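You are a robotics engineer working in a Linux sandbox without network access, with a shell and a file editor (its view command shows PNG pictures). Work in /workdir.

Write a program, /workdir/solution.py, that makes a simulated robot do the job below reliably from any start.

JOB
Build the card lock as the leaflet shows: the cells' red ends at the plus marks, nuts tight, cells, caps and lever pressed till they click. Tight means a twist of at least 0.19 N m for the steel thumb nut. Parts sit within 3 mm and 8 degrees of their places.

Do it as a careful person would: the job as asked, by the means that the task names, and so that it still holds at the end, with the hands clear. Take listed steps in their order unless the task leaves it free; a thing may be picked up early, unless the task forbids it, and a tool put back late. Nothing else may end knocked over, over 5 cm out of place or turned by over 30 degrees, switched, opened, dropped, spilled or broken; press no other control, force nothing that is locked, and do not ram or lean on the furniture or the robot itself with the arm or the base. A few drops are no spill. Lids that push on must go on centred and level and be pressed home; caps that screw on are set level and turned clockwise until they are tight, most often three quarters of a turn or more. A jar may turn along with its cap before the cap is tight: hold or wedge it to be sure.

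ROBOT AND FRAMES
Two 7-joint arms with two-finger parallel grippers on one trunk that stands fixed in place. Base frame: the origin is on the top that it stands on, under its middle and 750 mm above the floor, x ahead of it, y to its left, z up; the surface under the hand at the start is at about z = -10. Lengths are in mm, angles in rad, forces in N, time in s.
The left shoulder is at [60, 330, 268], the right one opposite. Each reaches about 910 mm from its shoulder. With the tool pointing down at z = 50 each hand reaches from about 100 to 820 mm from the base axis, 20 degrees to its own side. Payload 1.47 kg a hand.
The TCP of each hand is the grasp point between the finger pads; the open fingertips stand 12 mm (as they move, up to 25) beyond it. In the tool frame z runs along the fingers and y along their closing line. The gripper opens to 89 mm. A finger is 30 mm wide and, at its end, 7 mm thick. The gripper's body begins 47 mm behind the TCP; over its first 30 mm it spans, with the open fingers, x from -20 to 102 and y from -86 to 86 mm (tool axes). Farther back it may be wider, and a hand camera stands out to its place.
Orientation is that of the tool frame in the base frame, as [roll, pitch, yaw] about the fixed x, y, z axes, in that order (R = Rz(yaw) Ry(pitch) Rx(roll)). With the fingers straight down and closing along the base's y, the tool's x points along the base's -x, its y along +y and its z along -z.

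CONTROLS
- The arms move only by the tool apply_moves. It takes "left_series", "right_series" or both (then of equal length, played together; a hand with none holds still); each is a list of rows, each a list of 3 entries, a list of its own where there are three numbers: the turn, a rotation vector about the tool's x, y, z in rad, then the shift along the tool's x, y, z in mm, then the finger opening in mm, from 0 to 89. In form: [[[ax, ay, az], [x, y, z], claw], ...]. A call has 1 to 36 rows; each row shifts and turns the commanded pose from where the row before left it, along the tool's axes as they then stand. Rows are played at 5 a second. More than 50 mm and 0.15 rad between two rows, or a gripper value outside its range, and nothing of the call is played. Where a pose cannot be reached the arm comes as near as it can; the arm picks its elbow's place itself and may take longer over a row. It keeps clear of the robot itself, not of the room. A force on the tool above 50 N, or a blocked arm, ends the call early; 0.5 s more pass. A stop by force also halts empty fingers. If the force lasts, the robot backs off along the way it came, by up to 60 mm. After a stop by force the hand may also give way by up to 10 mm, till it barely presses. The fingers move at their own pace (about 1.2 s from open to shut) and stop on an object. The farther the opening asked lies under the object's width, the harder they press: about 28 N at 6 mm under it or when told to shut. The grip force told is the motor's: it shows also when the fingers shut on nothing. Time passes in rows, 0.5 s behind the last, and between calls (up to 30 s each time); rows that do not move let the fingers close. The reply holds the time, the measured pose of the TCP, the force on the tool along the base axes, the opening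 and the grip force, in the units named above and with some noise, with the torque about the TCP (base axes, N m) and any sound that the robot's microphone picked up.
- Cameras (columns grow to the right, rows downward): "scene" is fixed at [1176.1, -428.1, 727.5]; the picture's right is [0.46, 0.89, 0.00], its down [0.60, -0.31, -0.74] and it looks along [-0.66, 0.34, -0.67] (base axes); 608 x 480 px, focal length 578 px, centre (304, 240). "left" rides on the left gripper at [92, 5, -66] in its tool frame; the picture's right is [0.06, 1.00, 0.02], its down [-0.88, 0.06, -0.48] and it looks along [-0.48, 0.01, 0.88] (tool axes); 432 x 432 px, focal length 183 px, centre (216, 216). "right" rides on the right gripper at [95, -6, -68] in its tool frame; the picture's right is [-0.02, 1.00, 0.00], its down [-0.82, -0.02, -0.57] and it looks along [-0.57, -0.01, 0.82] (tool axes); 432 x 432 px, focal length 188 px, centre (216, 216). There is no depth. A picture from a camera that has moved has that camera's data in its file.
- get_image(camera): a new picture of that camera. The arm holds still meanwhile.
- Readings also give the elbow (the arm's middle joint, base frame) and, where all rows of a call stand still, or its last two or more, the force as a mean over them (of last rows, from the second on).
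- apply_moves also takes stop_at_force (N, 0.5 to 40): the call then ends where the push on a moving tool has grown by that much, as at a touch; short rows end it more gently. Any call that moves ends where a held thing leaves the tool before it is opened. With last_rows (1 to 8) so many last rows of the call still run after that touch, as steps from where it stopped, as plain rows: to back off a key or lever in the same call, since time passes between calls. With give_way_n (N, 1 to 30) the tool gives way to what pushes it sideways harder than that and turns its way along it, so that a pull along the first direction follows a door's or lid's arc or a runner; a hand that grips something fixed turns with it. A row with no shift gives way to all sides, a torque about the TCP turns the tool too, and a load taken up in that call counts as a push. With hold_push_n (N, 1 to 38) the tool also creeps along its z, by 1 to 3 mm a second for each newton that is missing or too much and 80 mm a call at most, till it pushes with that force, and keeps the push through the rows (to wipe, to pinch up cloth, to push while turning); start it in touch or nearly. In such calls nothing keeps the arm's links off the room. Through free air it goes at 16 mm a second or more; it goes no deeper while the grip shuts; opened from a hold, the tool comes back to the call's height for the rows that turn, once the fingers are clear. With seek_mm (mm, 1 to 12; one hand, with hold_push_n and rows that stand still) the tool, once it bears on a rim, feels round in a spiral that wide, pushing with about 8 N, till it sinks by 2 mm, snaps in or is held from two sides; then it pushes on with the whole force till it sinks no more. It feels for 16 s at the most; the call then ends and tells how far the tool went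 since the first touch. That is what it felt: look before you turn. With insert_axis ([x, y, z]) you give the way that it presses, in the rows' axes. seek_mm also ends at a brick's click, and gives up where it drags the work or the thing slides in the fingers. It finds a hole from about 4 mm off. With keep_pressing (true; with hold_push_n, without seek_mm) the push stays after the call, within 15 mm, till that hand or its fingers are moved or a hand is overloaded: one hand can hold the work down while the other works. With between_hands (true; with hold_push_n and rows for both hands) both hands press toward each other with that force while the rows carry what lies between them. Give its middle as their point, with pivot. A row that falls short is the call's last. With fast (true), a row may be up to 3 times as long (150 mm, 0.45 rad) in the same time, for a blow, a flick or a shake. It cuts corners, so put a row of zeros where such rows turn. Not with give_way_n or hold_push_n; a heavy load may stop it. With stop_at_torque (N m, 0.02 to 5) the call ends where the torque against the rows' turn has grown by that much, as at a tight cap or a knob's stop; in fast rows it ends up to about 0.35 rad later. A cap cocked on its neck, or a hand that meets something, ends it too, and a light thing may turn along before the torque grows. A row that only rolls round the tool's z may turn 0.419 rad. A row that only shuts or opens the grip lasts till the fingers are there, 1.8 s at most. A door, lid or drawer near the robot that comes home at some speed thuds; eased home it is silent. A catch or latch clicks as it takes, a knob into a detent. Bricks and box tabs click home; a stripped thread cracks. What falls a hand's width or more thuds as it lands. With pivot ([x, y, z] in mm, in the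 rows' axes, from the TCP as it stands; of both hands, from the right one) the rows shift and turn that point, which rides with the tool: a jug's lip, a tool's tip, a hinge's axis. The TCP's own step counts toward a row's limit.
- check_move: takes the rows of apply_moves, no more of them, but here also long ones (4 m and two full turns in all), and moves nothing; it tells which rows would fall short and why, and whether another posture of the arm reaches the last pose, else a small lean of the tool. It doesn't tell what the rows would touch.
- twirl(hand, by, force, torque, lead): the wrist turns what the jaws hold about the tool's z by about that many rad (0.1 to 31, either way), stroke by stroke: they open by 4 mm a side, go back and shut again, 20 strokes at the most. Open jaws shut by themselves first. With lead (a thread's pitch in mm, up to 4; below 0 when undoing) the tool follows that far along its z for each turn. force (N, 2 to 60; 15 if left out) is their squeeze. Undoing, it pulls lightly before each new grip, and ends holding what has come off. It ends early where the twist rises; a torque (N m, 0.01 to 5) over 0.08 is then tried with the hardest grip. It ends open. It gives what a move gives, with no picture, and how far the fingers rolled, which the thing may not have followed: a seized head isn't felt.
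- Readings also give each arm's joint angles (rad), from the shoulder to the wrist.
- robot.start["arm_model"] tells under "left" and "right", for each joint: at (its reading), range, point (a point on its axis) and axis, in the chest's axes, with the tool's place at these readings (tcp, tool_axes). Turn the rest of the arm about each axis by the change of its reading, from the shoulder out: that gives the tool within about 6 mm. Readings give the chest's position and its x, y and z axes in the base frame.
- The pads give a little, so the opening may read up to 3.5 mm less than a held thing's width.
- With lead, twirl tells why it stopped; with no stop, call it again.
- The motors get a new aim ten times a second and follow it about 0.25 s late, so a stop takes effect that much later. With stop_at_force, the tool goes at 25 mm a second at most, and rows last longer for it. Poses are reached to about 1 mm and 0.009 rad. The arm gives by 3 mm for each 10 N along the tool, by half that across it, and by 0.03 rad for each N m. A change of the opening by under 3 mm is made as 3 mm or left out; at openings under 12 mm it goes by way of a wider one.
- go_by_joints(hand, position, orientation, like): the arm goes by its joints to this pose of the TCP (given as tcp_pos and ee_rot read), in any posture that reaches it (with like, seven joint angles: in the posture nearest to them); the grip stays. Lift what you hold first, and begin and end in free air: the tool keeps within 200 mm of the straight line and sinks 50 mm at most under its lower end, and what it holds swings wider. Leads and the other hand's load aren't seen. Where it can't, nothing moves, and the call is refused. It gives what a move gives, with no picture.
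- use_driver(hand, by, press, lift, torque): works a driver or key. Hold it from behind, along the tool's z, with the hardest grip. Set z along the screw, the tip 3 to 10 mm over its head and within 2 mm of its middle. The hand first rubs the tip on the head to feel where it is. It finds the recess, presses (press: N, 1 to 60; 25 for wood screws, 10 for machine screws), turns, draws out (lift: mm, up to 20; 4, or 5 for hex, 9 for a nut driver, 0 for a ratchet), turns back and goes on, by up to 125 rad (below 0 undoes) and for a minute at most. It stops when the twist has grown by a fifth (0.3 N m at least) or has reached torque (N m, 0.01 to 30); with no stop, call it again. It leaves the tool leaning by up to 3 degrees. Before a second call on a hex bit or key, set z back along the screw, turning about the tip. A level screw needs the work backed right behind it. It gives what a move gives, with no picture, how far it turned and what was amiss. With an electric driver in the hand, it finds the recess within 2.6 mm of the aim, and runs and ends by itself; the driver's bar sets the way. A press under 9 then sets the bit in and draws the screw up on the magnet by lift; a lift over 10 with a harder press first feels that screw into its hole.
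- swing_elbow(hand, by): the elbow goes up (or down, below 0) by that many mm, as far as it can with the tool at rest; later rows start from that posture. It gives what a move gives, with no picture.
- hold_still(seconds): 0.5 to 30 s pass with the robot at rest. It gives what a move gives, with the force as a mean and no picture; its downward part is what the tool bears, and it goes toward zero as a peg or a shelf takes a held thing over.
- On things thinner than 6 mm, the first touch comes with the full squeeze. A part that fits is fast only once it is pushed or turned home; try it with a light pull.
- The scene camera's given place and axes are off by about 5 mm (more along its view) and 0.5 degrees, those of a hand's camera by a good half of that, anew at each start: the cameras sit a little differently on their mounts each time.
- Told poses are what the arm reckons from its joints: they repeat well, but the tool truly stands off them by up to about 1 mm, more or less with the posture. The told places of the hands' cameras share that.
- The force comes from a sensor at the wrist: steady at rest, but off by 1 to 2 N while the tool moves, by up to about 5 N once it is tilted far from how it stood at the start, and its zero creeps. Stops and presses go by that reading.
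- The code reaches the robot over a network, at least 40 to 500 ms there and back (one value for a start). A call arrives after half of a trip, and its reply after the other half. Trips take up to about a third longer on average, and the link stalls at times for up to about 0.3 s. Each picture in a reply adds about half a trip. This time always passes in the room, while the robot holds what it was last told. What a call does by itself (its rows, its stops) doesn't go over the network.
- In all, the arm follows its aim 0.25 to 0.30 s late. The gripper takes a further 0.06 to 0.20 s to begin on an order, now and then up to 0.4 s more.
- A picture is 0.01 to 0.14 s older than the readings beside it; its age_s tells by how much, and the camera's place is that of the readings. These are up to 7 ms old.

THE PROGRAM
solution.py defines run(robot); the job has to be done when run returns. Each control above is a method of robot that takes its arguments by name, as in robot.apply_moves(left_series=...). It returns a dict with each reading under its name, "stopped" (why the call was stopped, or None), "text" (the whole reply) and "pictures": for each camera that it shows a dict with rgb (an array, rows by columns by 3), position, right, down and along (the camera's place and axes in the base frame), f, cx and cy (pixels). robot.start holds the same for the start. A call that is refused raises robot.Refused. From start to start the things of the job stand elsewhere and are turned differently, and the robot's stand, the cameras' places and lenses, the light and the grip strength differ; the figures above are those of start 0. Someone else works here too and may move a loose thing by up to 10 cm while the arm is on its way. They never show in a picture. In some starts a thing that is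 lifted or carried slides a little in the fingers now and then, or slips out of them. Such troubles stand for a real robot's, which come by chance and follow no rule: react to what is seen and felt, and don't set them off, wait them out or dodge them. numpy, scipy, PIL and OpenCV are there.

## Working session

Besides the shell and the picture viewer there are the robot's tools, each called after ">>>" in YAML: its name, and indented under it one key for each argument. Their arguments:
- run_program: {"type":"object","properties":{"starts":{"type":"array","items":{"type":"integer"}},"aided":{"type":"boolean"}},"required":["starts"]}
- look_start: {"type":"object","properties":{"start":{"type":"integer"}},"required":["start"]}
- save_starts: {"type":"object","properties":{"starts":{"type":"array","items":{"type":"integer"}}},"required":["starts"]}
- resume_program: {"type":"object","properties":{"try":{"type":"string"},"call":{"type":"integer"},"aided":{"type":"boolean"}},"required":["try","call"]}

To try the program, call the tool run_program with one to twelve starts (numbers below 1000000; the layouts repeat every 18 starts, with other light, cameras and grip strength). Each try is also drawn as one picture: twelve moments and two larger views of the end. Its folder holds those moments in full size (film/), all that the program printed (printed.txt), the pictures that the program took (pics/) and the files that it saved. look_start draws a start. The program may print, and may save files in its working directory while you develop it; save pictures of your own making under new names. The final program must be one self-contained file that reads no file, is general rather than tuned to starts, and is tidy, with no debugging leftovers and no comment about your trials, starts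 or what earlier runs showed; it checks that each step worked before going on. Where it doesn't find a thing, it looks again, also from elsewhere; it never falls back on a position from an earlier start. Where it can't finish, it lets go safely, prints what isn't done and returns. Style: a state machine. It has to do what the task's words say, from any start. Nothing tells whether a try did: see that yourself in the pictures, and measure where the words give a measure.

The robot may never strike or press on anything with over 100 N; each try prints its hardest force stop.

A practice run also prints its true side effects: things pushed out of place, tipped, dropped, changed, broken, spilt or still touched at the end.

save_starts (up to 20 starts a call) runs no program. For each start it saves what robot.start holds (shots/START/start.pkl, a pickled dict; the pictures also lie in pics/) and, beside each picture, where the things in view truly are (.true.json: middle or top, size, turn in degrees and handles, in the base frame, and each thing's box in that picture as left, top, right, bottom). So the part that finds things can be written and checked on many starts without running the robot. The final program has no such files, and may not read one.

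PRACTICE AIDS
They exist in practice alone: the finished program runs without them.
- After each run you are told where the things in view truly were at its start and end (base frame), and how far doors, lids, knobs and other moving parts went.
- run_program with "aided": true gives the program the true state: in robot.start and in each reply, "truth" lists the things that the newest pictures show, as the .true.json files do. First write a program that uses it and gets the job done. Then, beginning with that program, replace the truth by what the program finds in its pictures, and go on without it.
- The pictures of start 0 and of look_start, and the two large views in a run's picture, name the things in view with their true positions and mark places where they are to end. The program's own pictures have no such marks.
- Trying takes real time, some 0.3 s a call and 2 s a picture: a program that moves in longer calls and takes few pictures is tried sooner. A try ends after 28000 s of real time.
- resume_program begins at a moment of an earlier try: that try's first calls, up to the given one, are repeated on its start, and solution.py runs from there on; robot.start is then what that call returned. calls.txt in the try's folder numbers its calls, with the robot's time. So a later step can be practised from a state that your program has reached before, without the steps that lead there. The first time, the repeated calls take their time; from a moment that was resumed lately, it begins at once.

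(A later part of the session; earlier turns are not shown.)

```bash
cd /workdir && ls && wc -l src/*.py dev/*.py && cat src/a_geom.py src/b_solid.py src/c_kit.py
```

```text
ba.py
crops.py
dev
mk.py
mont.py
ortho0.py
pics
runs
shots
show.sh
solution.py
src
start0
tab.py
v
   110 src/a_geom.py
   146 src/b_solid.py
   141 src/c_kit.py
   330 src/d_sight.py
   198 src/e_arm.py
   295 src/f_bench.py
   296 src/g_pilot.py
   426 src/h_job.py
    97 dev/base0.py
     4 dev/ed.py
    27 dev/fitch.py
    36 dev/fitp.py
    17 dev/ld.py
    40 dev/lib.py
     3 dev/peek.py
     6 dev/stats.py
    41 dev/t1.py
    37 dev/t2.py
    41 dev/t3.py
    24 dev/t4.py
   100 dev/tail.py
    13 dev/tch.py
    15 dev/tfail.py
    20 dev/tg2.py
    17 dev/tgrasp.py
    28 dev/tlever.py
    16 dev/tsearch.py
     5 dev/tsm.py
    13 dev/tsteel.py
    68 dev/vis0.py
  2610 total
"""Builds the card lock that the leaflet shows, with two arms and their hand cameras.

Lengths are in mm, angles in rad, forces in N. A pose is a 4 x 4 matrix.
"""
import bisect
import functools
import itertools
from dataclasses import dataclass, field

import cv2
import numpy as np
from scipy import ndimage
from scipy.spatial.transform import Rotation

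# ---------------------------------------------------------------------------
# Poses
# ---------------------------------------------------------------------------

X, Y, Z = np.eye(3)
ORIGIN = np.zeros(3)


def shift(x, y=None, z=None):
    """The pose that shifts by a vector, or by x, y and z."""
    pose = np.eye(4)
    pose[:3, 3] = x if y is None else (x, y, z)
    return pose


def turn(vector):
    """The pose that turns by a rotation vector."""
    pose = np.eye(4)
    pose[:3, :3] = cv2.Rodrigues(np.asarray(vector, float))[0]
    return pose


def frame(x, y, z, origin):
    pose = np.eye(4)
    pose[:3] = np.column_stack([x, y, z, origin])
    return pose


def inverse(pose):
    return frame(*pose[:3, :3], -pose[:3, :3].T @ pose[:3, 3])


def place(pose, points):
    """Points given in the pose's frame, as seen from outside it."""
    return np.asarray(points, float) @ pose[:3, :3].T + pose[:3, 3]


def rotvec(pose):
    return Rotation.from_matrix(pose[:3, :3]).as_rotvec()


def swing(pose, vector, about=None):
    """The pose turned by an outer rotation vector about a point, by default its own origin."""
    about = pose[:3, 3] if about is None else about
    return shift(about) @ turn(vector) @ shift(-about) @ pose


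def length(vectors):
    return np.linalg.norm(vectors, axis=-1)


def unit(vectors):
    return vectors / np.maximum(length(vectors), 1e-9)[..., None]


def arc(a, b):
    """The rotation vector that takes direction a to direction b the shortest way."""
    axis = np.cross(a, b)
    if length(axis) < 1e-9:
        return ORIGIN if a @ b > 0 else np.pi * across(a)[0]
    return unit(axis) * np.arctan2(length(axis), a @ b)


def across(axis):
    """Two unit vectors square to an axis and to each other."""
    first = unit(np.cross(axis, X if abs(axis[0]) < 0.8 else Y))
    return first, np.cross(axis, first)


def spaced(low, high, step):
    """The middles of equal pieces, each about a step long, between two values."""
    count = max(1, round((high - low) / step))
    return low + (np.arange(count) + 0.5) * (high - low) / count


def fan(count, whole=2 * np.pi):
    return np.arange(count) * whole / count

def thinned(rows, most):
    """At most so many of the rows, evenly picked."""
    if len(rows) <= most:
        return rows
    return rows[np.sort((np.arange(most) * 0.618034 % 1 * len(rows)).astype(int))]


def lattice(reach, step):
    """The points of a square grid that lie within a circle."""
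    line = np.arange(-int(reach / step), int(reach / step) + 1) * step
    points = np.array(list(itertools.product(line, line)), float)
    return points[length(points) <= reach + step / 2]


def ramp(values, zero, one):
    return np.clip((values - zero) / (one - zero), 0, 1)



# ---------------------------------------------------------------------------
# Shapes made of convex solids
# ---------------------------------------------------------------------------

EDGE_STEP = 1.5
SKIN_STEP = 3.0
RATED_POINTS = 600


@dataclass
class Solid:
    """A convex body. A flat one is a print or a hole on another's face."""
    planes: np.ndarray
    edges: np.ndarray
    tangents: np.ndarray
    skin: np.ndarray
    paint: str
    barrel: tuple = None
    flat: bool = False

    def moved(self, pose):
        normals = self.planes[:, :3] @ pose[:3, :3].T
        barrel = self.barrel and (place(pose, self.barrel[0]), pose[:3, :3] @ self.barrel[1], *self.barrel[2:])
        return Solid(np.c_[normals, self.planes[:, 3] + normals @ pose[:3, 3]], place(pose, self.edges),
                     self.tangents @ pose[:3, :3].T, place(pose, self.skin), self.paint, barrel, self.flat)


def box(middle, size, paint):
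    middle, half = np.array(middle, float), np.array(size) / 2
    axes = np.eye(3)
    planes = [[*(sign * axes[i]), sign * middle[i] + half[i]] for i in range(3) for sign in (-1, 1)]
    sides = [(-h, h) if h else (0,) for h in half]
    edges, tangents, skin = [], [], []
    for i, j, k in ((0, 1, 2), (1, 2, 0), (2, 0, 1)):
        if half[i] > 1:
            run = spaced(-half[i] + 0.7, half[i] - 0.7, max(EDGE_STEP, half[i] / 30))
            for a, b in itertools.product(sides[j], sides[k]):
                edges += list(middle + a * axes[j] + b * axes[k] + np.outer(run, axes[i]))
                tangents += [axes[i]] * len(run)
        grid = [spaced(-half[n], half[n], max(SKIN_STEP, half[n] / 25)) for n in (j, k)]
        skin += [middle + a * axes[i] + b * axes[j] + c * axes[k]
                 for a, b, c in itertools.product(sides[i], *grid)]
    return Solid(np.array(planes), np.array(edges), np.array(tangents), np.array(skin), paint,
                 flat=half.min() == 0)


def rod(foot, axis, height, radius, paint, top_radius=None):
    """A cylinder or blunt cone; a disc where it has no height."""
    foot = np.array(foot, float)
    top_radius = radius if top_radius is None else top_radius
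    slope = (radius - top_radius) / height if height else 0.0
    u, v = across(axis)

    def spokes(count):
        return np.outer(np.cos(fan(count)), u) + np.outer(np.sin(fan(count)), v)

    def ring(level, r, step):
        return foot + level * axis + r * spokes(max(8, round(2 * np.pi * r / step)))

    normals = unit(spokes(16) + slope * axis)
    planes = np.vstack([np.c_[normals, (normals * (foot + 0.99 * radius * spokes(16))).sum(1)],
                        [*-axis, -axis @ foot], [*axis, axis @ foot + height]])
    ends = {0.0: radius, float(height): top_radius}.items()
    edges = np.vstack([ring(level, r, EDGE_STEP) for level, r in ends])
    skin = [ring(level, r, SKIN_STEP) for level, rim in ends for r in spaced(0, rim, SKIN_STEP)]
    if height:
        skin += [ring(level, radius - slope * level, SKIN_STEP) for level in spaced(0, height, SKIN_STEP)]
    return Solid(planes, edges, unit(np.cross(axis, edges - foot)), np.vstack(skin), paint,
                 (foot, axis, height, radius, slope) if height > 2 else None, flat=not height)


def disc(middle, radius, paint, axis=Z):
    return rod(middle, axis, 0, radius, paint)


class Shape:
    """A thing's outline and painted skin, at the size that its kit has."""

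    def __init__(self, solids, scale=1.0):
        bodies = [s for s in solids if not s.flat]
        self.scale = scale
        self.planes = (np.vstack([s.planes for s in bodies]) * [1, 1, 1, scale]).astype(np.float32)
        self.firsts = np.cumsum([0] + [len(s.planes) for s in bodies[:-1]])
        self.barrels = [s.barrel for s in bodies if s.barrel]
        self.edges = np.vstack([s.edges for s in solids]) * scale
        self.tangents = np.vstack([s.tangents for s in solids])
        skin, paints = [], []
        for n, solid in enumerate(solids):
            bare = np.ones(len(solid.skin), bool)
            for other in solids[n + 1:] + ([] if solid.flat else solids[:n]):
                bare &= (solid.skin @ other.planes[:, :3].T - other.planes[:, 3]).max(1) > 0.4
            skin.append(solid.skin[bare])
            paints += [solid.paint] * bare.sum()
        skin, paints = np.vstack(skin) * scale, np.array(paints)
        self.hull = np.vstack([skin, self.edges[::2]])
        self.paints = [paint for paint in dict.fromkeys(paints) if paint]
        patches = [thinned(skin[paints == paint], 160) for paint in self.paints]
        self.skin = np.vstack(patches)
        self.patches = np.repeat(np.arange(len(patches)), [len(patch) for patch in patches])
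        self.low, self.high = self.edges.min(0), self.edges.max(0)
        self.middle = (self.low + self.high) / 2
        self.radius = length(self.edges - self.middle).max()
        self.usual = len(self.outline(np.array([90.0, 70.0, 300.0]), RATED_POINTS)[0])

    def gap(self, points):
        """About how far each point lies outside the shape; below 0 inside."""
        heights = self.planes[:, :3] @ points.T.astype(np.float32) - self.planes[:, 3:]
        return np.maximum.reduceat(heights, self.firsts).min(0)

    def meets(self, starts, ends, grown=0.0):
        """The share of each straight way at which it first meets the shape; 1 where it does not."""
        normals = self.planes[:, :3]
        room = self.planes[:, 3:] + np.float32(grown) - normals @ starts.T.astype(np.float32)
        rate = normals @ (ends - starts).T.astype(np.float32)
        cross = room / np.where(rate == 0, np.float32(1e-9), rate)
        enter = np.maximum(np.maximum.reduceat(np.where(rate < 0, cross, 0), self.firsts), 0)
        leave = np.minimum.reduceat(np.where(rate >= 0, cross, 1), self.firsts)
        return np.where(enter < np.minimum(leave, 1), enter, 1).min(0)

    def hides(self, points, eye, grown=-0.3):
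        """For each point, whether the shape lies between it and the eye."""
        return self.meets(points, eye, grown) < 1

    def may_hide(self, points, eye):
        """Like hides, but quick and rough: it goes by the shape's bounding box."""
        way = np.where(eye == points, 1e-9, eye - points)
        first, second = (self.low - 1 - points) / way, (self.high + 1 - points) / way
        return np.maximum(np.minimum(first, second).max(1), 0) < np.maximum(first, second).min(1)

    def outline(self, eye, most=9999):
        """The points and directions of the edges that show from an eye."""
        points, tangents = [self.edges], [self.tangents]
        for foot, axis, height, radius, slope in self.barrels:
            sideways = np.cross(axis, eye / self.scale - foot)
            cosine = radius / max(length(sideways), 1e-6)
            if cosine < 0.9:
                levels = spaced(0.5, height - 0.5, EDGE_STEP)[:, None]
                for sign in (-1, 1):
                    spoke = cosine * np.cross(unit(sideways), axis) + sign * np.sqrt(1 - cosine ** 2) * unit(sideways)
                    points.append((foot + levels * axis + (radius - slope * levels) * spoke) * self.scale)
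                    tangents.append(np.tile(unit(axis - slope * spoke), (len(levels), 1)))
        points, tangents = thinned(np.vstack(points), most), thinned(np.vstack(tangents), most)
        shows = ~self.hides(points, eye)
        return points[shows], tangents[shows]

# ---------------------------------------------------------------------------
# The kit, at its nominal size
#
# The chassis' frame has its origin under the middle of the wooden base, x toward the lever's
# end and z up. Each part's frame is parallel to it once the part is built in.
# ---------------------------------------------------------------------------

SIGNS = (-1, 1)
BEDS = [(x, y) for x in (-96, -40) for y in (-13.5, 13.5)]
STUDS = (-131, 131)
LENS_X, READER_X, MOTOR_X, SPINDLE_X = -20, 20, 63, 100
TABLE_TOP, PLATE_TOP, BED_TOP, COVER_TOP = -12, 33, 35, 60


def chassis_solids():
    solids = [box((0, 0, 15), (318.5, 88.7, 30), "wood"), box((0, 0, 31.5), (281, 49.5, 3), "steel")]
    for x, y in BEDS:
        solids += [box((x, y, 33.9), (49.7, 8, 1.8), "black"), box((x + 9, y, 34.8), (8.4, 8, 0), "red")]
        solids += [box((x + 18 * a, y + 9.1 * b, 37.4), (6, 2.8, 8.8), "black") for a in SIGNS for b in SIGNS]
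        solids += [box((x + 26.7 * a, y, 38.9), (1.4, 9.8, 11.8), "brass") for a in SIGNS]
    for a in SIGNS:
        solids += [rod((READER_X + 21 * a, -14 * a, 33), Z, 4.3, 4.5, "brass"),
                   rod((READER_X + 21 * a, -14 * a, 37.3), Z, 4.5, 1.9, "brass"),
                   rod((READER_X + 21 * a, 14 * a, 33), Z, 4.3, 4, "brass")]
        for x, inner in ((MOTOR_X, 17.5), (SPINDLE_X, 37.4)):
            solids += [box((x + a * (inner + 1.7) / 2, 0, 35.9), (1.7, 40.8, 5.8), "steel"),
                       box((x, 19.55 * a, 35.9), (inner + 3.4, 1.7, 5.8), "steel")]
    for x in STUDS:
        solids += [rod((x, 0, 33), Z, 23.5, 4.8, "steel"), rod((x, 0, 56.5), Z, 20.5, 2.9, "steel")]
    return solids


def board_solids():
    """The green board that the chassis is fixed on, with its wooden holders."""
    return [box((0, -45.3, -6), (700, 330, 12), "green"), box((300, 65, 7), (21.2, 21.2, 14), "wood"),
            box((310, -135, 13.5), (12.2, 27.6, 27), "wood"), rod((210, -135, 0), Z, 14, 5.2, "wood"),
            rod((-225, -145, 0), Z, 4, 11, "wood"),
            *[box((x, y + 9.8 * a, 1), (24, 4, 2), "wood") for x in (-300, -215) for y in (15, 75) for a in SIGNS]]


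def rings(level, *paints):
    """Concentric prints on a level face, given from the outside in as (radius, paint)."""
    return [disc((0, 0, level), radius, paint) for radius, paint in paints]


SOLIDS = {
    "board": board_solids(),
    "chassis": chassis_solids(),
    "cell": [rod((-24.1, 0, 0), X, 34.7, 7.3, "blue"), rod((10.6, 0, 0), X, 13.5, 7.3, "red")],
    "circuit": [box((0, 0, 0.75), (54, 42, 1.5), "green"), box((0, 0, 8.75), (23.2, 23.2, 14.5), "black"),
                *rings(16, (10.6, "brass"), (6.8, "black")),
                *[disc((21 * a, -14 * a, 1.5), 2.7, "") for a in SIGNS],
                *[box((20 * a, y * a, 2.4), (8, 4, 1.8), "black") for a in SIGNS for y in (0.5, 7.5, 14.5)]],
    "motor": [box((0, 0, 8), (15.9, 35.7, 16), "orange"), rod((0, -11.25, 16), Y, 22.5, 5.3, "steel")],
    "cassette": [box((0, 0, 8), (35.7, 35.7, 16), "brass"),
                 *rings(16, (16.06, ""), (11.86, "brass"), (9.42, ""), (7.47, "brass"), (4.3, "black"))],
    "spindle": [box((0, 0, 26), (7.8, 7.8, 52), "steel")],
    "cover": [box((0, 0, 15), (289.4, 58, 30), "bronze"),
              *[disc((x, 0, 30), radius, "black") for x, radius in
                ((STUDS[0], 3.7), (STUDS[1], 3.7), (LENS_X, 4.3), (READER_X, 12.07), (SPINDLE_X, 7.1))]],
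    "nut": [rod(ORIGIN, Z, 6, 7, "steel"), rod((0, 0, 6), Z, 9, 12.9, "steel"),
            *rings(0, (3.25, "black")), *rings(15, (3.25, "black"))],
    "cap": [rod(ORIGIN, Z, 3.5, 11.3, "black"), rod((0, 0, 3.5), Z, 8.25, 19.9, "black"),
            rod((0, 0, 11.75), Z, 2.25, 19.9, "black", 18),
            *rings(14, (13.15, "steel"), (11.5, "black"), (9.15, "steel"), (7.5, "black"),
                   (5.13, "steel"), (3.47, "black"))],
    "lens": [rod(ORIGIN, Z, 3.3, 3.7, "lime"), rod((0, 0, 3.3), Z, 8.1, 8, "lime"),
             rod((0, 0, 11.4), Z, 2.6, 8, "lime", 6.1)],
    "lever": [rod(ORIGIN, Z, 45.6, 12, "steel"), rod((0, 0, 35.6), -Y, 107, 9, "steel"), *rings(0, (6, "black"))],
}


# How each thing may lie, the likeliest first: its turn from upright, and after how much of a
# further turn about the vertical it looks the same.
WHOLE, HALF, QUARTER = 2 * np.pi, np.pi, np.pi / 2
RESTS = {
    "chassis": [(ORIGIN, WHOLE)],
    "cell": [(ORIGIN, WHOLE)],
    "circuit": [(ORIGIN, HALF), (HALF * X, HALF)],
    "motor": [(ORIGIN, HALF), (QUARTER * Y, WHOLE)],
    "cassette": [(ORIGIN, QUARTER), (QUARTER * X, WHOLE), (HALF * X, QUARTER)],
    "spindle": [(ORIGIN, QUARTER), (QUARTER * X, HALF)],
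    "cover": [(ORIGIN, WHOLE)],
    "nut": [(ORIGIN, 0), (HALF * X, 0), (0.75 * X, WHOLE), (QUARTER * X, WHOLE)],
    "cap": [(ORIGIN, 0), (HALF * X, 0)],
    "lens": [(ORIGIN, 0), (HALF * X, 0), (0.65 * X, WHOLE), (QUARTER * X, WHOLE)],
    "lever": [(QUARTER * Y, WHOLE), (-QUARTER * Y, WHOLE), (ORIGIN, WHOLE), (HALF * Y, WHOLE)],
}


# How many turns about its own z leave a part as it was.
TWINS = {"cell": 1, "circuit": 2, "motor": 2, "cassette": 4, "spindle": 4, "cover": 1, "nut": 16, "cap": 16,
         "lens": 16, "lever": 1}

# Where a part may be pinched: the pose and size of a box between the pads, which close along its y.
CROSSWISE = turn(QUARTER * Z)
PINCHES = {
    "cell": [(shift(ORIGIN), (30, 14.6, 0))],
    "circuit": [(shift(10 * Z), (23.2, 23.2, 12)), (shift(10 * Z) @ CROSSWISE, (23.2, 23.2, 12)),
                (shift(0.75 * Z), (54, 42, 0))],
    "motor": [(shift(10 * Z), (15.9, 35.7, 12)), (shift(10 * Z) @ CROSSWISE, (35.7, 15.9, 12))],
    "cassette": [(shift(10 * Z), (35.7, 35.7, 12))],
    "spindle": [(shift(40 * Z), (7.8, 7.8, 24))],
    "cover": [(shift(18 * Z), (40, 58, 24))],
    "nut": [(shift(10.5 * Z), (0, 25.8, 9))],
    "cap": [(shift(7.6 * Z), (0, 39.8, 8.2))],
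    "lens": [(shift(7.4 * Z), (0, 16, 8.1))],
    "lever": [(shift(30 * Z) @ CROSSWISE, (0, 24, 30)), (shift(11 * Z), (0, 24, 22)),
              *[(shift(0, -32, 35.6) @ turn(roll * Y) @ CROSSWISE, (30, 18, 0))
                for roll in (0, 1.1, -1.1, 1.25, -1.25, 1.4, -1.4, QUARTER)]],
}


@dataclass(eq=False)
class Step:
    """A part and its seat, which may be in a host part.

    The other lengths are heights above the seat: a part that misses it lands on the rim, one
    that finds it sinks without force till it is snug, and the hand may let go so far short.
    """
    kind: str
    seat: tuple
    rim: float
    snug: float = 0
    short: float = 0
    fastening: str = None
    host: str = None


LEAFLET = [*[Step("cell", (x - 0.7, y, 42.2), rim=9.9, snug=5.7, short=6, fastening="click") for x, y in BEDS],
           Step("circuit", (READER_X, 0, 37.3), rim=4.5),
           Step("motor", (MOTOR_X, 0, PLATE_TOP), rim=5.8),
           Step("cassette", (SPINDLE_X, 0, PLATE_TOP), rim=5.8),
           Step("spindle", (SPINDLE_X, 0, PLATE_TOP), rim=16, host="cassette"),
           Step("cover", (0, 0, 30), rim=8),
           *[Step("nut", (x, 0, COVER_TOP), rim=17, snug=5.5, short=5, fastening="thread") for x in STUDS],
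           Step("cap", (READER_X, 0, 57), rim=3, snug=1.5, fastening="click", host="cover"),
           Step("lens", (LENS_X, 0, 57), rim=3, snug=1.5, fastening="click", host="cover"),
           Step("lever", (SPINDLE_X, 0, COVER_TOP), rim=25, snug=14, short=14, fastening="click", host="spindle")]
```

```bash
cd /workdir && cat src/d_sight.py src/e_arm.py
```

```text
# ---------------------------------------------------------------------------
# Pictures, and how shapes are fitted to them
# ---------------------------------------------------------------------------

def fingertip(opening):
    """How far the fingertips stand beyond the TCP: the fingers swing on 55 mm links."""
    return np.sqrt(55.0 ** 2 - (opening / 2 - 9.0) ** 2) - 29.9


def hand_boxes(opening):
    """The hand as boxes in the tool's frame, each by its lowest and its highest corner."""
    finger = np.array([[(-15.3, 0, -45), (15.3, 7, 0)], [(-9, 7, -45), (9, 12.5, -13)],
                       [(-16, 2, -57), (16, 26, -45)], [(-16, 4, -90), (16, 44, -57)]])
    finger += (0, opening / 2, fingertip(opening))
    body = [[(-26, -56, -90), (33, 56, -44)], [(-39, -55, -190), (39, 55, -90)], [(-58, -22, -116), (-30, 22, -78)],
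            [(33, -15, -125), (75, 15, -80)], [(72, -23, -100), (115, 23, -58)], [(-50, -50, -300), (50, 50, -190)]]
    return np.vstack([finger, np.sort(finger * (1, -1, 1), axis=1), body])


def corners(low, high):
    return np.array(list(itertools.product(*zip(low, high))))


def told_pose(picture):
    pose = frame(picture["right"], picture["down"], picture["along"], picture["position"])
    return shift(pose[:3, 3]) @ turn(rotvec(pose))


def slack(shifts, turns, axes=np.eye(3)):
    """The covariance of a pose that may be off by so much along and about the given axes."""
    both = np.kron(np.eye(2), axes[:3, :3])
    return both @ np.diag(np.r_[np.broadcast_to(shifts, 3), np.broadcast_to(turns, 3)] ** 2) @ both.T


def sample(image, pixels, method=cv2.INTER_LINEAR):
    """An image's values at a table of pixel positions."""
    if not pixels.size:
        return np.zeros(pixels.shape[:2] + image.shape[2:], image.dtype)
    return cv2.remap(image, pixels.astype(np.float32), None, method, borderMode=cv2.BORDER_REPLICATE)


def grain(image):
    """For each pixel, the doubled direction of the edge there, scaled from 0 to 1 by its strength."""
    levels = np.log(image + 20)
    levels -= 0.8 * blurred(levels, 2.5)
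    dx, dy = (cv2.Scharr(levels, -1, *order, scale=1 / 32) for order in ((1, 0), (0, 1)))
    tensor = np.dstack([(dy * dy - dx * dx).sum(2), -2 * (dx * dy).sum(2), (dx * dx + dy * dy).sum(2)])
    floor = 0.4 * blurred(tensor[..., 2], 1.5) + 3 * np.median(tensor[::3, ::3, 2]) + 0.015 ** 2
    return tensor[..., :2] / (tensor[..., 2] + floor)[..., None]


def doubled(runs):
    x, y = runs[..., 0], runs[..., 1]
    return (np.stack([x * x - y * y, 2 * x * y], -1) / (x * x + y * y + 1e-9)[..., None]).astype(np.float32)


def blurred(image, sigma):
    return cv2.GaussianBlur(image, (0, 0), sigma) if sigma else image


def colour_cast(image):
    """The logarithmic tint of the picture's grey things."""
    pixels = image[::3, ::3].reshape(-1, 3)
    tints = np.log(pixels[(pixels.min(1) > 50) & (pixels.max(1) < 250)])
    tints -= tints.mean(1, keepdims=True)
    cast = np.zeros(3)
    for reach in (0.15, 0.1, 0.06, 0.04, 0.04):
        cast = np.median(np.vstack([cast, tints[length(tints - cast) < reach]]), axis=0)
    return cast


HUES = {"red": (-25, 14), "orange": (14, 30), "wood": (24, 41), "bronze": (26, 43), "brass": (28, 54),
        "lime": (110, 142), "green": (132, 165), "blue": (195, 225)}


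def likeness(image, paint):
    """For each pixel of a picture without a cast, from 0 to 1, how much it looks like a paint."""
    levels = np.log(image + 100).astype(np.float32)
    chroma = levels.max(2) - levels.min(2)
    if paint == "black":
        light = levels.mean(2)
        return ramp(light - cv2.blur(light, (41, 41)), -0.02, -0.15)
    if paint == "steel":
        return ramp(chroma, 0.22, 0.1) * ramp(levels @ np.float32([-0.55, 1, -0.45]), 0.07, 0.03)
    low, high = HUES[paint]
    hue = cv2.cvtColor(levels, cv2.COLOR_RGB2HSV)[..., 0]
    beyond = np.abs((hue - (low + high) / 2 + 180) % 360 - 180) - (high - low) / 2
    return ramp(beyond, 10, 0) * ramp(chroma, 0.11, 0.2)


class Camera:
    """A hand's camera. It truly sits at its told pose times fix."""

    def __init__(self, picture, tool):
        self.mount = inverse(tool) @ told_pose(picture)
        self.fix = np.eye(4)
        self.casts = []

    @property
    def tint(self):
        return np.exp(np.median(self.casts, axis=0)).astype(np.float32)


class View:
    """A picture of a hand's camera."""

    def __init__(self, picture, camera, opening):
        self.camera, self.opening = camera, opening
        self.told = told_pose(picture)
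        self.tool = self.told @ inverse(camera.mount)
        self.focal = picture["f"]
        self.centre = np.array([picture["cx"], picture["cy"]]) - 0.5
        self.rgb = np.asarray(picture["rgb"], np.uint8)
        camera.casts.append(colour_cast(self.layer("image")))
        self.align()

    @functools.lru_cache(maxsize=40)
    def layer(self, name, blur=0):
        """The picture itself, its grain, or its likeness to a paint."""
        if blur:
            return blurred(self.layer(name, 0), blur)
        if name == "image":
            return blurred(self.rgb.astype(np.float32), 0.6)
        if name == "grain":
            return grain(self.layer("image"))
        return likeness(self.layer("image") / self.camera.tint, name)

    def align(self):
        """Takes over the camera's fix, and masks the hand."""
        self.pose = self.told @ self.camera.fix
        self.eye, self.inward = self.pose[:3, 3], inverse(self.pose)
        clear = np.zeros(self.rgb.shape[:2], np.uint8)
        clear[2:-2, 2:-2] = 1
        for low, high in hand_boxes(self.opening)[:9]:
            self.blot(clear, place(self.tool, corners(low, high)))
        self.clear = clear

    def move(self, change):
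        self.told, self.tool = change @ self.told, change @ self.tool
        self.align()

    def blot(self, mask, points):
        """Clears the pixels of a convex body, and of a rim about it, from a mask."""
        points = points[place(self.inward, points)[:, 2] > 10]
        if len(points):
            outline = cv2.convexHull(np.round(self.project(points)).astype(np.int32))
            cv2.fillConvexPoly(mask, outline, 0)
            cv2.polylines(mask, [outline], True, 0, 3)

    def mask(self, screens):
        """The pixels that show neither the hand nor any of the screens."""
        mask = self.clear.copy()
        for shape, pose in screens:
            self.blot(mask, place(pose, shape.edges))
        return mask

    def project(self, points):
        local = place(self.inward, points)
        return np.clip(local[..., :2] / np.maximum(local[..., 2:], 1) * self.focal + self.centre, -9e3, 9e3)

    def shows(self, points, screens=()):
        """For each point, whether it is in the picture, behind neither the hand nor a screen."""
        shows = sample(self.clear, self.project(points)[None], cv2.INTER_NEAREST)[0] > 0
        for shape, pose in screens:
            inward = inverse(pose)
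            local, eye = place(inward, points), place(inward, self.eye)
            doubtful = shows & shape.may_hide(local, eye)
            if doubtful.any():
                shows[doubtful] = ~shape.hides(local[doubtful], eye, 0.3)
        return shows

    def outline(self, shape, pose, screens=(), most=9999):
        """The shape's edge points that show, their pixels, and the edges' runs in the picture and in the shape."""
        points, tangents = shape.outline(place(inverse(pose), self.eye), most)
        points, ahead = place(pose, points), place(pose, points + tangents)
        shows = self.shows(points, screens)
        pixels = self.project(points[shows])
        return points[shows], pixels, self.project(ahead[shows]) - pixels, tangents[shows]

    def match(self, shape, pose, reach, screens=()):
        """Pairs the shape's outline with the picture's edges, up to about reach pixels off.

        Gives the points, how their pixels move across the edge as they move, how far the edges
        lie off, and a weight for each.
        """
        points, pixels, runs, _ = self.outline(shape, pose, screens)
        if not len(points):
            return points, points, np.zeros(0), np.zeros(0)
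        normals = unit(runs[:, ::-1] * (1, -1))
        steps = np.arange(-int(4 * reach + 3), int(4 * reach + 3) + 1) / 2
        profiles = sample(self.layer("image"), pixels[:, None] + steps[:, None] * normals[:, None], cv2.INTER_CUBIC)
        slopes = length(profiles[:, 2:] - profiles[:, :-2]) / (profiles.mean((1, 2))[:, None] + 20)
        peaks = (slopes[:, 1:-1] > slopes[:, 2:]) & (slopes[:, 1:-1] >= slopes[:, :-2])
        best = (peaks * slopes[:, 1:-1] * np.exp(-0.5 * (steps[2:-2] / reach) ** 2)).argmax(1)
        rows = np.arange(len(best))
        before, peak, after = (slopes[rows, best + n] * peaks[rows, best] for n in range(3))
        offsets = steps[best + 2] + 0.25 * (before - after) / np.minimum(before - 2 * peak + after, -1e-6)
        weights = peak ** 2 / (peak ** 2 + 0.1 ** 2) / (1 + (offsets / (0.6 * reach)) ** 2) ** 2
        return points, self.rates(points, normals), offsets, weights * np.minimum(length(runs), 2)

    def match_pieces(self, shape, pose, reach):
        """Like match, but from farther off: it slides whole pieces of the outline over the picture."""
        points, pixels, runs, _ = self.outline(shape, pose)
        normals = unit(runs[:, ::-1] * (1, -1))
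        offsets, weights = np.zeros(len(points)), np.zeros(len(points))
        pieces = np.round(place(inverse(pose), points)[:, 0] / 110)
        slides = lattice(reach, 1)
        for piece in (pieces == n for n in np.unique(pieces)):
            found = sample(self.layer("grain"), pixels[piece] + slides[:, None])
            scores = (found * doubled(runs[piece])).sum(2).mean(1)
            offsets[piece] = normals[piece] @ slides[scores.argmax()]
            weights[piece] = 0.1 * max(0.0, scores.max()) * (piece.sum() > 150)
        return points, self.rates(points, normals), offsets, weights

    def rates(self, points, normals):
        """How fast each point's pixel moves along a direction in the picture as the point moves."""
        local = place(self.inward, points)
        rates = np.c_[normals, -(normals * local[:, :2]).sum(1) / local[:, 2]] * self.focal / local[:, 2:]
        return rates @ self.pose[:3, :3].T


def balanced(tangents):
    """Weights for edge points that give the rarer directions more say."""
    groups = np.abs(tangents).argmax(1)
    weights = (np.bincount(groups, minlength=3)[groups] + 0.03 * len(groups)) ** -0.6
    return weights / weights.sum()


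@dataclass
class Rating:
    """How well a shape's edges and paints agree with pictures, each up to 1, and how much of it shows."""
    edges: float
    paints: float
    share: float

    @property
    def merit(self):
        return (self.edges + 0.3 * np.minimum(self.paints - 0.7, 0.1 * (self.paints - 0.7))) * min(self.share, 1.1) ** 0.4


def rate(shape, pose, views, screens=(), twists=np.zeros((1, 6)), blur=0):
    """The rating of a pose, or one that holds a value for each of its twists."""
    middle = place(pose, shape.middle)
    turns = Rotation.from_rotvec(twists[:, 3:]).as_matrix()
    sums = np.zeros((len(shape.paints) + 1, len(twists)))
    counts = np.zeros(len(sums))
    for view in views:
        points, _, runs, tangents = view.outline(shape, pose, screens, RATED_POINTS)
        skin = place(pose, shape.skin)
        shows = view.shows(skin, screens) & ~shape.hides(shape.skin, place(inverse(pose), view.eye))
        arms = (np.vstack([points, skin[shows]]) - middle).T.astype(np.float32)
        local = ((view.inward[:3, :3] @ turns).astype(np.float32) @ arms
                 + place(view.inward, middle + twists[:, :3]).astype(np.float32)[..., None])
        pixels = (local[:, :2] / np.maximum(local[:, 2:], 1)).transpose(0, 2, 1) * view.focal + view.centre
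        if len(points):
            found = sample(view.layer("grain", blur), pixels[:, :len(points)])
            sums[0] += np.tensordot(found, doubled(runs) * balanced(tangents)[:, None] * len(points))
            counts[0] += len(points)
        for n, paint in enumerate(shape.paints):
            patch = pixels[:, len(points):][:, shape.patches[shows] == n]
            sums[n + 1] += sample(view.layer(paint, blur / 2), patch).sum(1)
            counts[n + 1] += patch.shape[1]
    says = np.minimum(counts[1:], 40) * np.where(np.arange(len(shape.paints)), 1, 2)
    paints = says @ (sums[1:] / (counts[1:, None] + 2)) / max(says.sum(), 1)
    return Rating(np.squeeze(sums[0] / (counts[0] + 10))[()], np.squeeze(paints)[()],
                  counts[0] / shape.usual / max(len(views), 1))


def anneal(shape, pose, views, doubt, screens=()):
    """The pose of the best merit that a narrowing random search finds about a pose."""
    dice = np.random.default_rng(0)
    for n, blur in enumerate((2, 2, 1, 1, 0) if np.trace(doubt) > 9 else (1, 1, 0, 0)):
        twists = dice.multivariate_normal(np.zeros(6), doubt, 160) * 0.65 ** n * np.linspace(0, 1, 160)[:, None] ** 0.3
        best = np.argsort(rate(shape, pose, views, screens, twists, blur).merit)[-3:]
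        pose = nudge(pose, np.average(twists[best], axis=0, weights=(1, 2, 4)), place(pose, shape.middle))
    return pose


def nudge(pose, twist, about):
    return shift(twist[:3]) @ swing(pose, twist[3:6], about)


def fit(shape, guess, views, doubt, reaches=(2, 1.5, 1, 1, 0.8), screens=()):
    """The pose near a guess, whose covariance is the doubt, at which the shape's edges fit the views."""
    middle = place(guess, shape.middle)
    wobble = slack(0.2, 0.001) * (len(views) > 1)
    stiffness = np.linalg.inv(doubt)
    twist = np.zeros(6)
    for reach in reaches:
        normal, pull = stiffness.copy(), -stiffness @ twist
        for view in views:
            points, rates, offsets, weights = view.match(shape, nudge(guess, twist, middle), reach, screens)
            rates = np.c_[rates, np.cross(points - middle - twist[:3], rates)]
            own = (rates.T * weights) @ rates
            trust = np.linalg.inv(np.eye(6) + own @ wobble)
            normal += trust @ own
            pull += trust @ (rates.T * weights) @ offsets
        twist += 1.2 * np.linalg.solve(normal, pull)
    return nudge(guess, twist, middle)


def calibrate(pose, scale, views):
    """Fits the chassis' level pose, the kit's scale and the cameras' fixes to views of the chassis."""
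    cameras = list(dict.fromkeys(view.camera for view in views))
    wobble = slack(0.3, 0.001)
    for reach in (12, 6, 3, 1.5, 1, 1, 0.8, 0.8):
        shape = Shape(SOLIDS["chassis"], scale)
        normal = np.diag(np.r_[10, 10, 10, 0.1, 0.02, [3, 3, 3, 0.01, 0.01, 0.01] * len(cameras)] ** -2.0)
        pull = np.zeros(len(normal))
        for view in views:
            points, rates, offsets, weights = (view.match_pieces if reach > 2 else view.match)(shape, pose, reach)
            arms = points - pose[:3, 3]
            own = -np.c_[rates @ view.pose[:3, :3], np.cross(points - view.eye, rates) @ view.pose[:3, :3]]
            table = np.column_stack([rates, np.cross(arms, rates)[:, 2], (arms * rates).sum(1),
                                     *[own * (camera is view.camera) for camera in cameras], offsets])
            shared = (own.T * weights) @ table
            sums = (table.T * weights) @ table - shared.T @ np.linalg.solve(
                (own.T * weights) @ own + np.linalg.inv(wobble), shared)
            normal += sums[:-1, :-1]
            pull += sums[:-1, -1]
        step = 1.1 * np.linalg.solve(normal, pull)
        pose, scale = shift(step[:3]) @ swing(pose, step[3] * Z), scale * (1 + step[4])
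        for camera, twist in zip(cameras, step[5:].reshape(-1, 6)):
            camera.fix = camera.fix @ shift(twist[:3]) @ turn(twist[3:])
        for view in views:
            view.align()
    return pose, scale



# ---------------------------------------------------------------------------
# The arms
# ---------------------------------------------------------------------------

WIDE_OPEN = 89.0
MOST_ROWS, ROW_SHIFT, ROW_TURN = 36, 45.0, 0.14
DOWNWARD = turn(np.pi * Y)


class Setback(Exception):
    """A step did not come off."""


class Rig:
    """The robot, its newest readings, and how many clicks it has heard."""

    def __init__(self, robot):
        self.robot = robot
        self.reply = robot.start
        self.clicks = 0
        self.arms = [Arm(self, side) for side in ("left", "right")]

    def call(self, control, **arguments):
        self.reply = getattr(self.robot, control)(**arguments)
        self.clicks += any(sound in str(self.reply.get("heard")) for sound in ("snap", "click"))
        return self.reply

    def other(self, arm):
        return self.arms[1 - self.arms.index(arm)]


def rows_needed(start, goal, step=ROW_SHIFT):
    change = inverse(start) @ goal
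    return max(length(change[:3, 3]) / step, length(rotvec(change)) / ROW_TURN)


class Chain:
    """An arm's joints. The upper arm is never rolled, which keeps the elbow on top."""

    def __init__(self, start, side):
        model = start["arm_model"][side]
        chest = frame(*start["chest axes"], start["chest position"])
        self.rest, self.limits = np.array(model["at"]), np.array(model["range"])
        self.points = place(chest, model["point"])
        self.axes = unit(np.array(model["axis"]) @ chest[:3, :3].T)
        tool = chest @ frame(*model["tool_axes"], model["tcp"])
        self.tool = shift(tool[:3, 3]) @ turn(rotvec(tool))
        self.shoulder = self.points[0]

    def forward(self, angles):
        """The tool's pose, and a point and the axis of each joint."""
        pose, points, axes = np.eye(4), [], []
        for point, axis, angle in zip(self.points, self.axes, angles - self.rest):
            points.append(pose[:3, :3] @ point + pose[:3, 3])
            axes.append(pose[:3, :3] @ axis)
            step = turn(axis * angle)
            step[:3, 3] = point - step[:3, :3] @ point
            pose = pose @ step
        return pose @ self.tool, np.array(points), np.array(axes)

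    def sweep(self, first, last):
        """The tool's poses, about a row apart, as the joints swing evenly from one posture to another."""
        rough = [self.forward(angles)[0] for angles in np.linspace(first, last, 13)]
        rows = np.cumsum([0] + [rows_needed(*pair) + 1e-6 for pair in itertools.pairwise(rough)])
        shares = np.interp(np.linspace(0, rows[-1], int(1.1 * rows[-1]) + 2), rows, np.linspace(0, 1, len(rows)))
        return [self.forward(first + share * (last - first))[0] for share in shares]

    def solve(self, goal, margin=0.06):
        """The joint angles that reach a pose, or None."""
        wrist = place(goal @ inverse(self.tool), self.points[6]) - self.shoulder
        angles = np.array([np.arctan2(wrist[1], wrist[0]) * self.axes[0, 2], 0, 0, 2, 0, 1.2, 0])
        tool, _, axes = self.forward(angles)
        angles[6] = rotvec(goal @ inverse(tool)) @ axes[6]
        for _ in range(30):
            tool, points, axes = self.forward(angles)
            error = np.r_[(goal[:3, 3] - tool[:3, 3]) / 300, rotvec(goal @ inverse(tool))]
            if np.abs(error).max() < 3e-4:
                angles[6] = (angles[6] + np.pi) % (2 * np.pi) - np.pi
                inside = (angles > self.limits[:, 0] + margin) & (angles < self.limits[:, 1] - margin)
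                return angles if inside.all() else None
            rates = np.c_[np.cross(axes, tool[:3, 3] - points) / 300, axes].T
            rates[:, 2] = 0
            step = rates.T @ np.linalg.solve(rates @ rates.T + 1e-4 * np.eye(6), error)
            angles = angles + step * min(1, 0.5 / np.abs(step).max())
        return None


class Arm:
    """One arm with its gripper and camera.

    Its aim is the pose last commanded; its hold is the pose of its load in the tool's frame.
    """

    def __init__(self, rig, side):
        self.rig, self.side = rig, side
        self.chain = Chain(rig.robot.start, side)
        self.aim = self.pose
        self.opening = min(WIDE_OPEN, max(0.0, self.width))
        self.camera = Camera(rig.robot.start["pictures"][side], self.pose)
        self.parked = False
        self.load = self.hold = None

    def reading(self, name):
        return np.array(self.rig.reply[f"{self.side}_{name}"], float)

    @property
    def pose(self):
        return shift(self.reading("tcp_pos")) @ turn(Rotation.from_euler("xyz", self.reading("ee_rot")).as_rotvec())

    @property
    def width(self):
        return float(self.reading("grip_width"))

    @property
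    def twisted(self):
        """Whether the upper arm has rolled far from the postures that the chain plans with."""
        return abs(self.reading("joint angles")[2]) > 0.6

    def look(self):
        picture = self.rig.robot.get_image(camera=self.side)["pictures"][self.side]
        return View(picture, self.camera, self.width)

    def rows(self, way, step=ROW_SHIFT):
        """The rows that lead from the aim straight to each pose of a way in turn."""
        rows = []
        for start, goal in itertools.pairwise((self.aim, *way)):
            change, count = inverse(start) @ goal, int(rows_needed(start, goal, step)) + 1
            twist = rotvec(change) / count
            rows += [[twist.tolist(), (change[:3, 3] @ turn(twist * n)[:3, :3] / count).tolist(), self.opening]
                     for n in range(count)]
        return rows

    def still(self, count):
        return [[[0, 0, 0], [0, 0, 0], self.opening]] * count

    def play(self, rows, **options):
        """Plays rows; tells why they were stopped, if they were."""
        for first in range(0, len(rows), MOST_ROWS):
            series = {f"{self.side}_series": rows[first:first + MOST_ROWS]}
            if self.rig.call("apply_moves", **series, **options)["stopped"]:
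                break
        return self.rig.reply["stopped"]

    def reaches(self, *way):
        poses = [self.aim, *thinned(np.array(way[:-1]), MOST_ROWS - 1), way[-1]]
        changes = [inverse(start) @ goal for start, goal in itertools.pairwise(poses)]
        rows = [[rotvec(change).tolist(), change[:3, 3].tolist(), self.opening] for change in changes]
        return "fall short" not in self.rig.robot.check_move(**{f"{self.side}_series": rows})["text"]

    def follow(self, *way, step=ROW_SHIFT):
        """Goes through poses in free air. Where the tool ends up tells a little about where it was aimed."""
        stopped = self.play(self.rows(way, step) + self.still(1))
        miss = inverse(way[-1]) @ self.pose
        missed(self, miss)
        if stopped or length(miss[:3, 3]) > 12:
            self.aim = self.pose
            raise Setback(f"the {self.side} hand did not arrive: {stopped or 'it fell short'}")
        trust = 0.2 + 0.8 * ramp(length(miss[:3, 3]), 1, 4)
        self.aim = way[-1] @ shift(trust * miss[:3, 3]) @ turn(trust * rotvec(miss))

    def feel(self, way, force, step=1.5, lean=False):
        """Shifts by a vector, or till the tool touches something, on which it may lean by one more row.

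        Tells how much of the way is left.
        """
        goal = shift(way) @ self.aim
        stopped = self.play(self.rows([goal], step), stop_at_force=force, **({"last_rows": 1} if lean else {}))
        left = (goal - self.pose)[:3, 3] @ unit(way)
        leans = "a touch" in self.rig.reply["text"]
        self.aim = shift((leans * step - left) * unit(way)) @ goal if stopped or leans else goal
        return left

    def roll_to(self, goal):
        """Rolls briskly about the fingers to a pose that lies close by."""
        roll = rotvec(inverse(self.aim) @ goal)[2]
        self.aim = self.aim @ turn(roll * Z)
        self.play([[[0, 0, roll / 4], [0, 0, 0], self.opening]] * 4 + self.rows([goal]))
        self.aim = goal

    def back_off(self, distance=30.0):
        """Draws the tool back along its fingers after a call that has moved the aim by itself."""
        self.play([[[0, 0, 0], [0, 0, -distance / 3], self.opening]] * 3 + self.still(1))
        self.aim = self.pose

    def grip(self, opening):
        opening = float(np.clip(opening, 0, WIDE_OPEN))
        if abs(opening - self.opening) > 1:
            self.opening = opening
            self.play(self.still(1))

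    def jump(self, goal, angles):
        """Goes to a pose by the joints, in the posture nearest to some angles."""
        orientation = Rotation.from_matrix(goal[:3, :3]).as_euler("xyz")
        self.rig.call("go_by_joints", hand=self.side, position=goal[:3, 3].tolist(),
                      orientation=orientation.tolist(), like=angles.tolist())
        self.aim = self.pose
```

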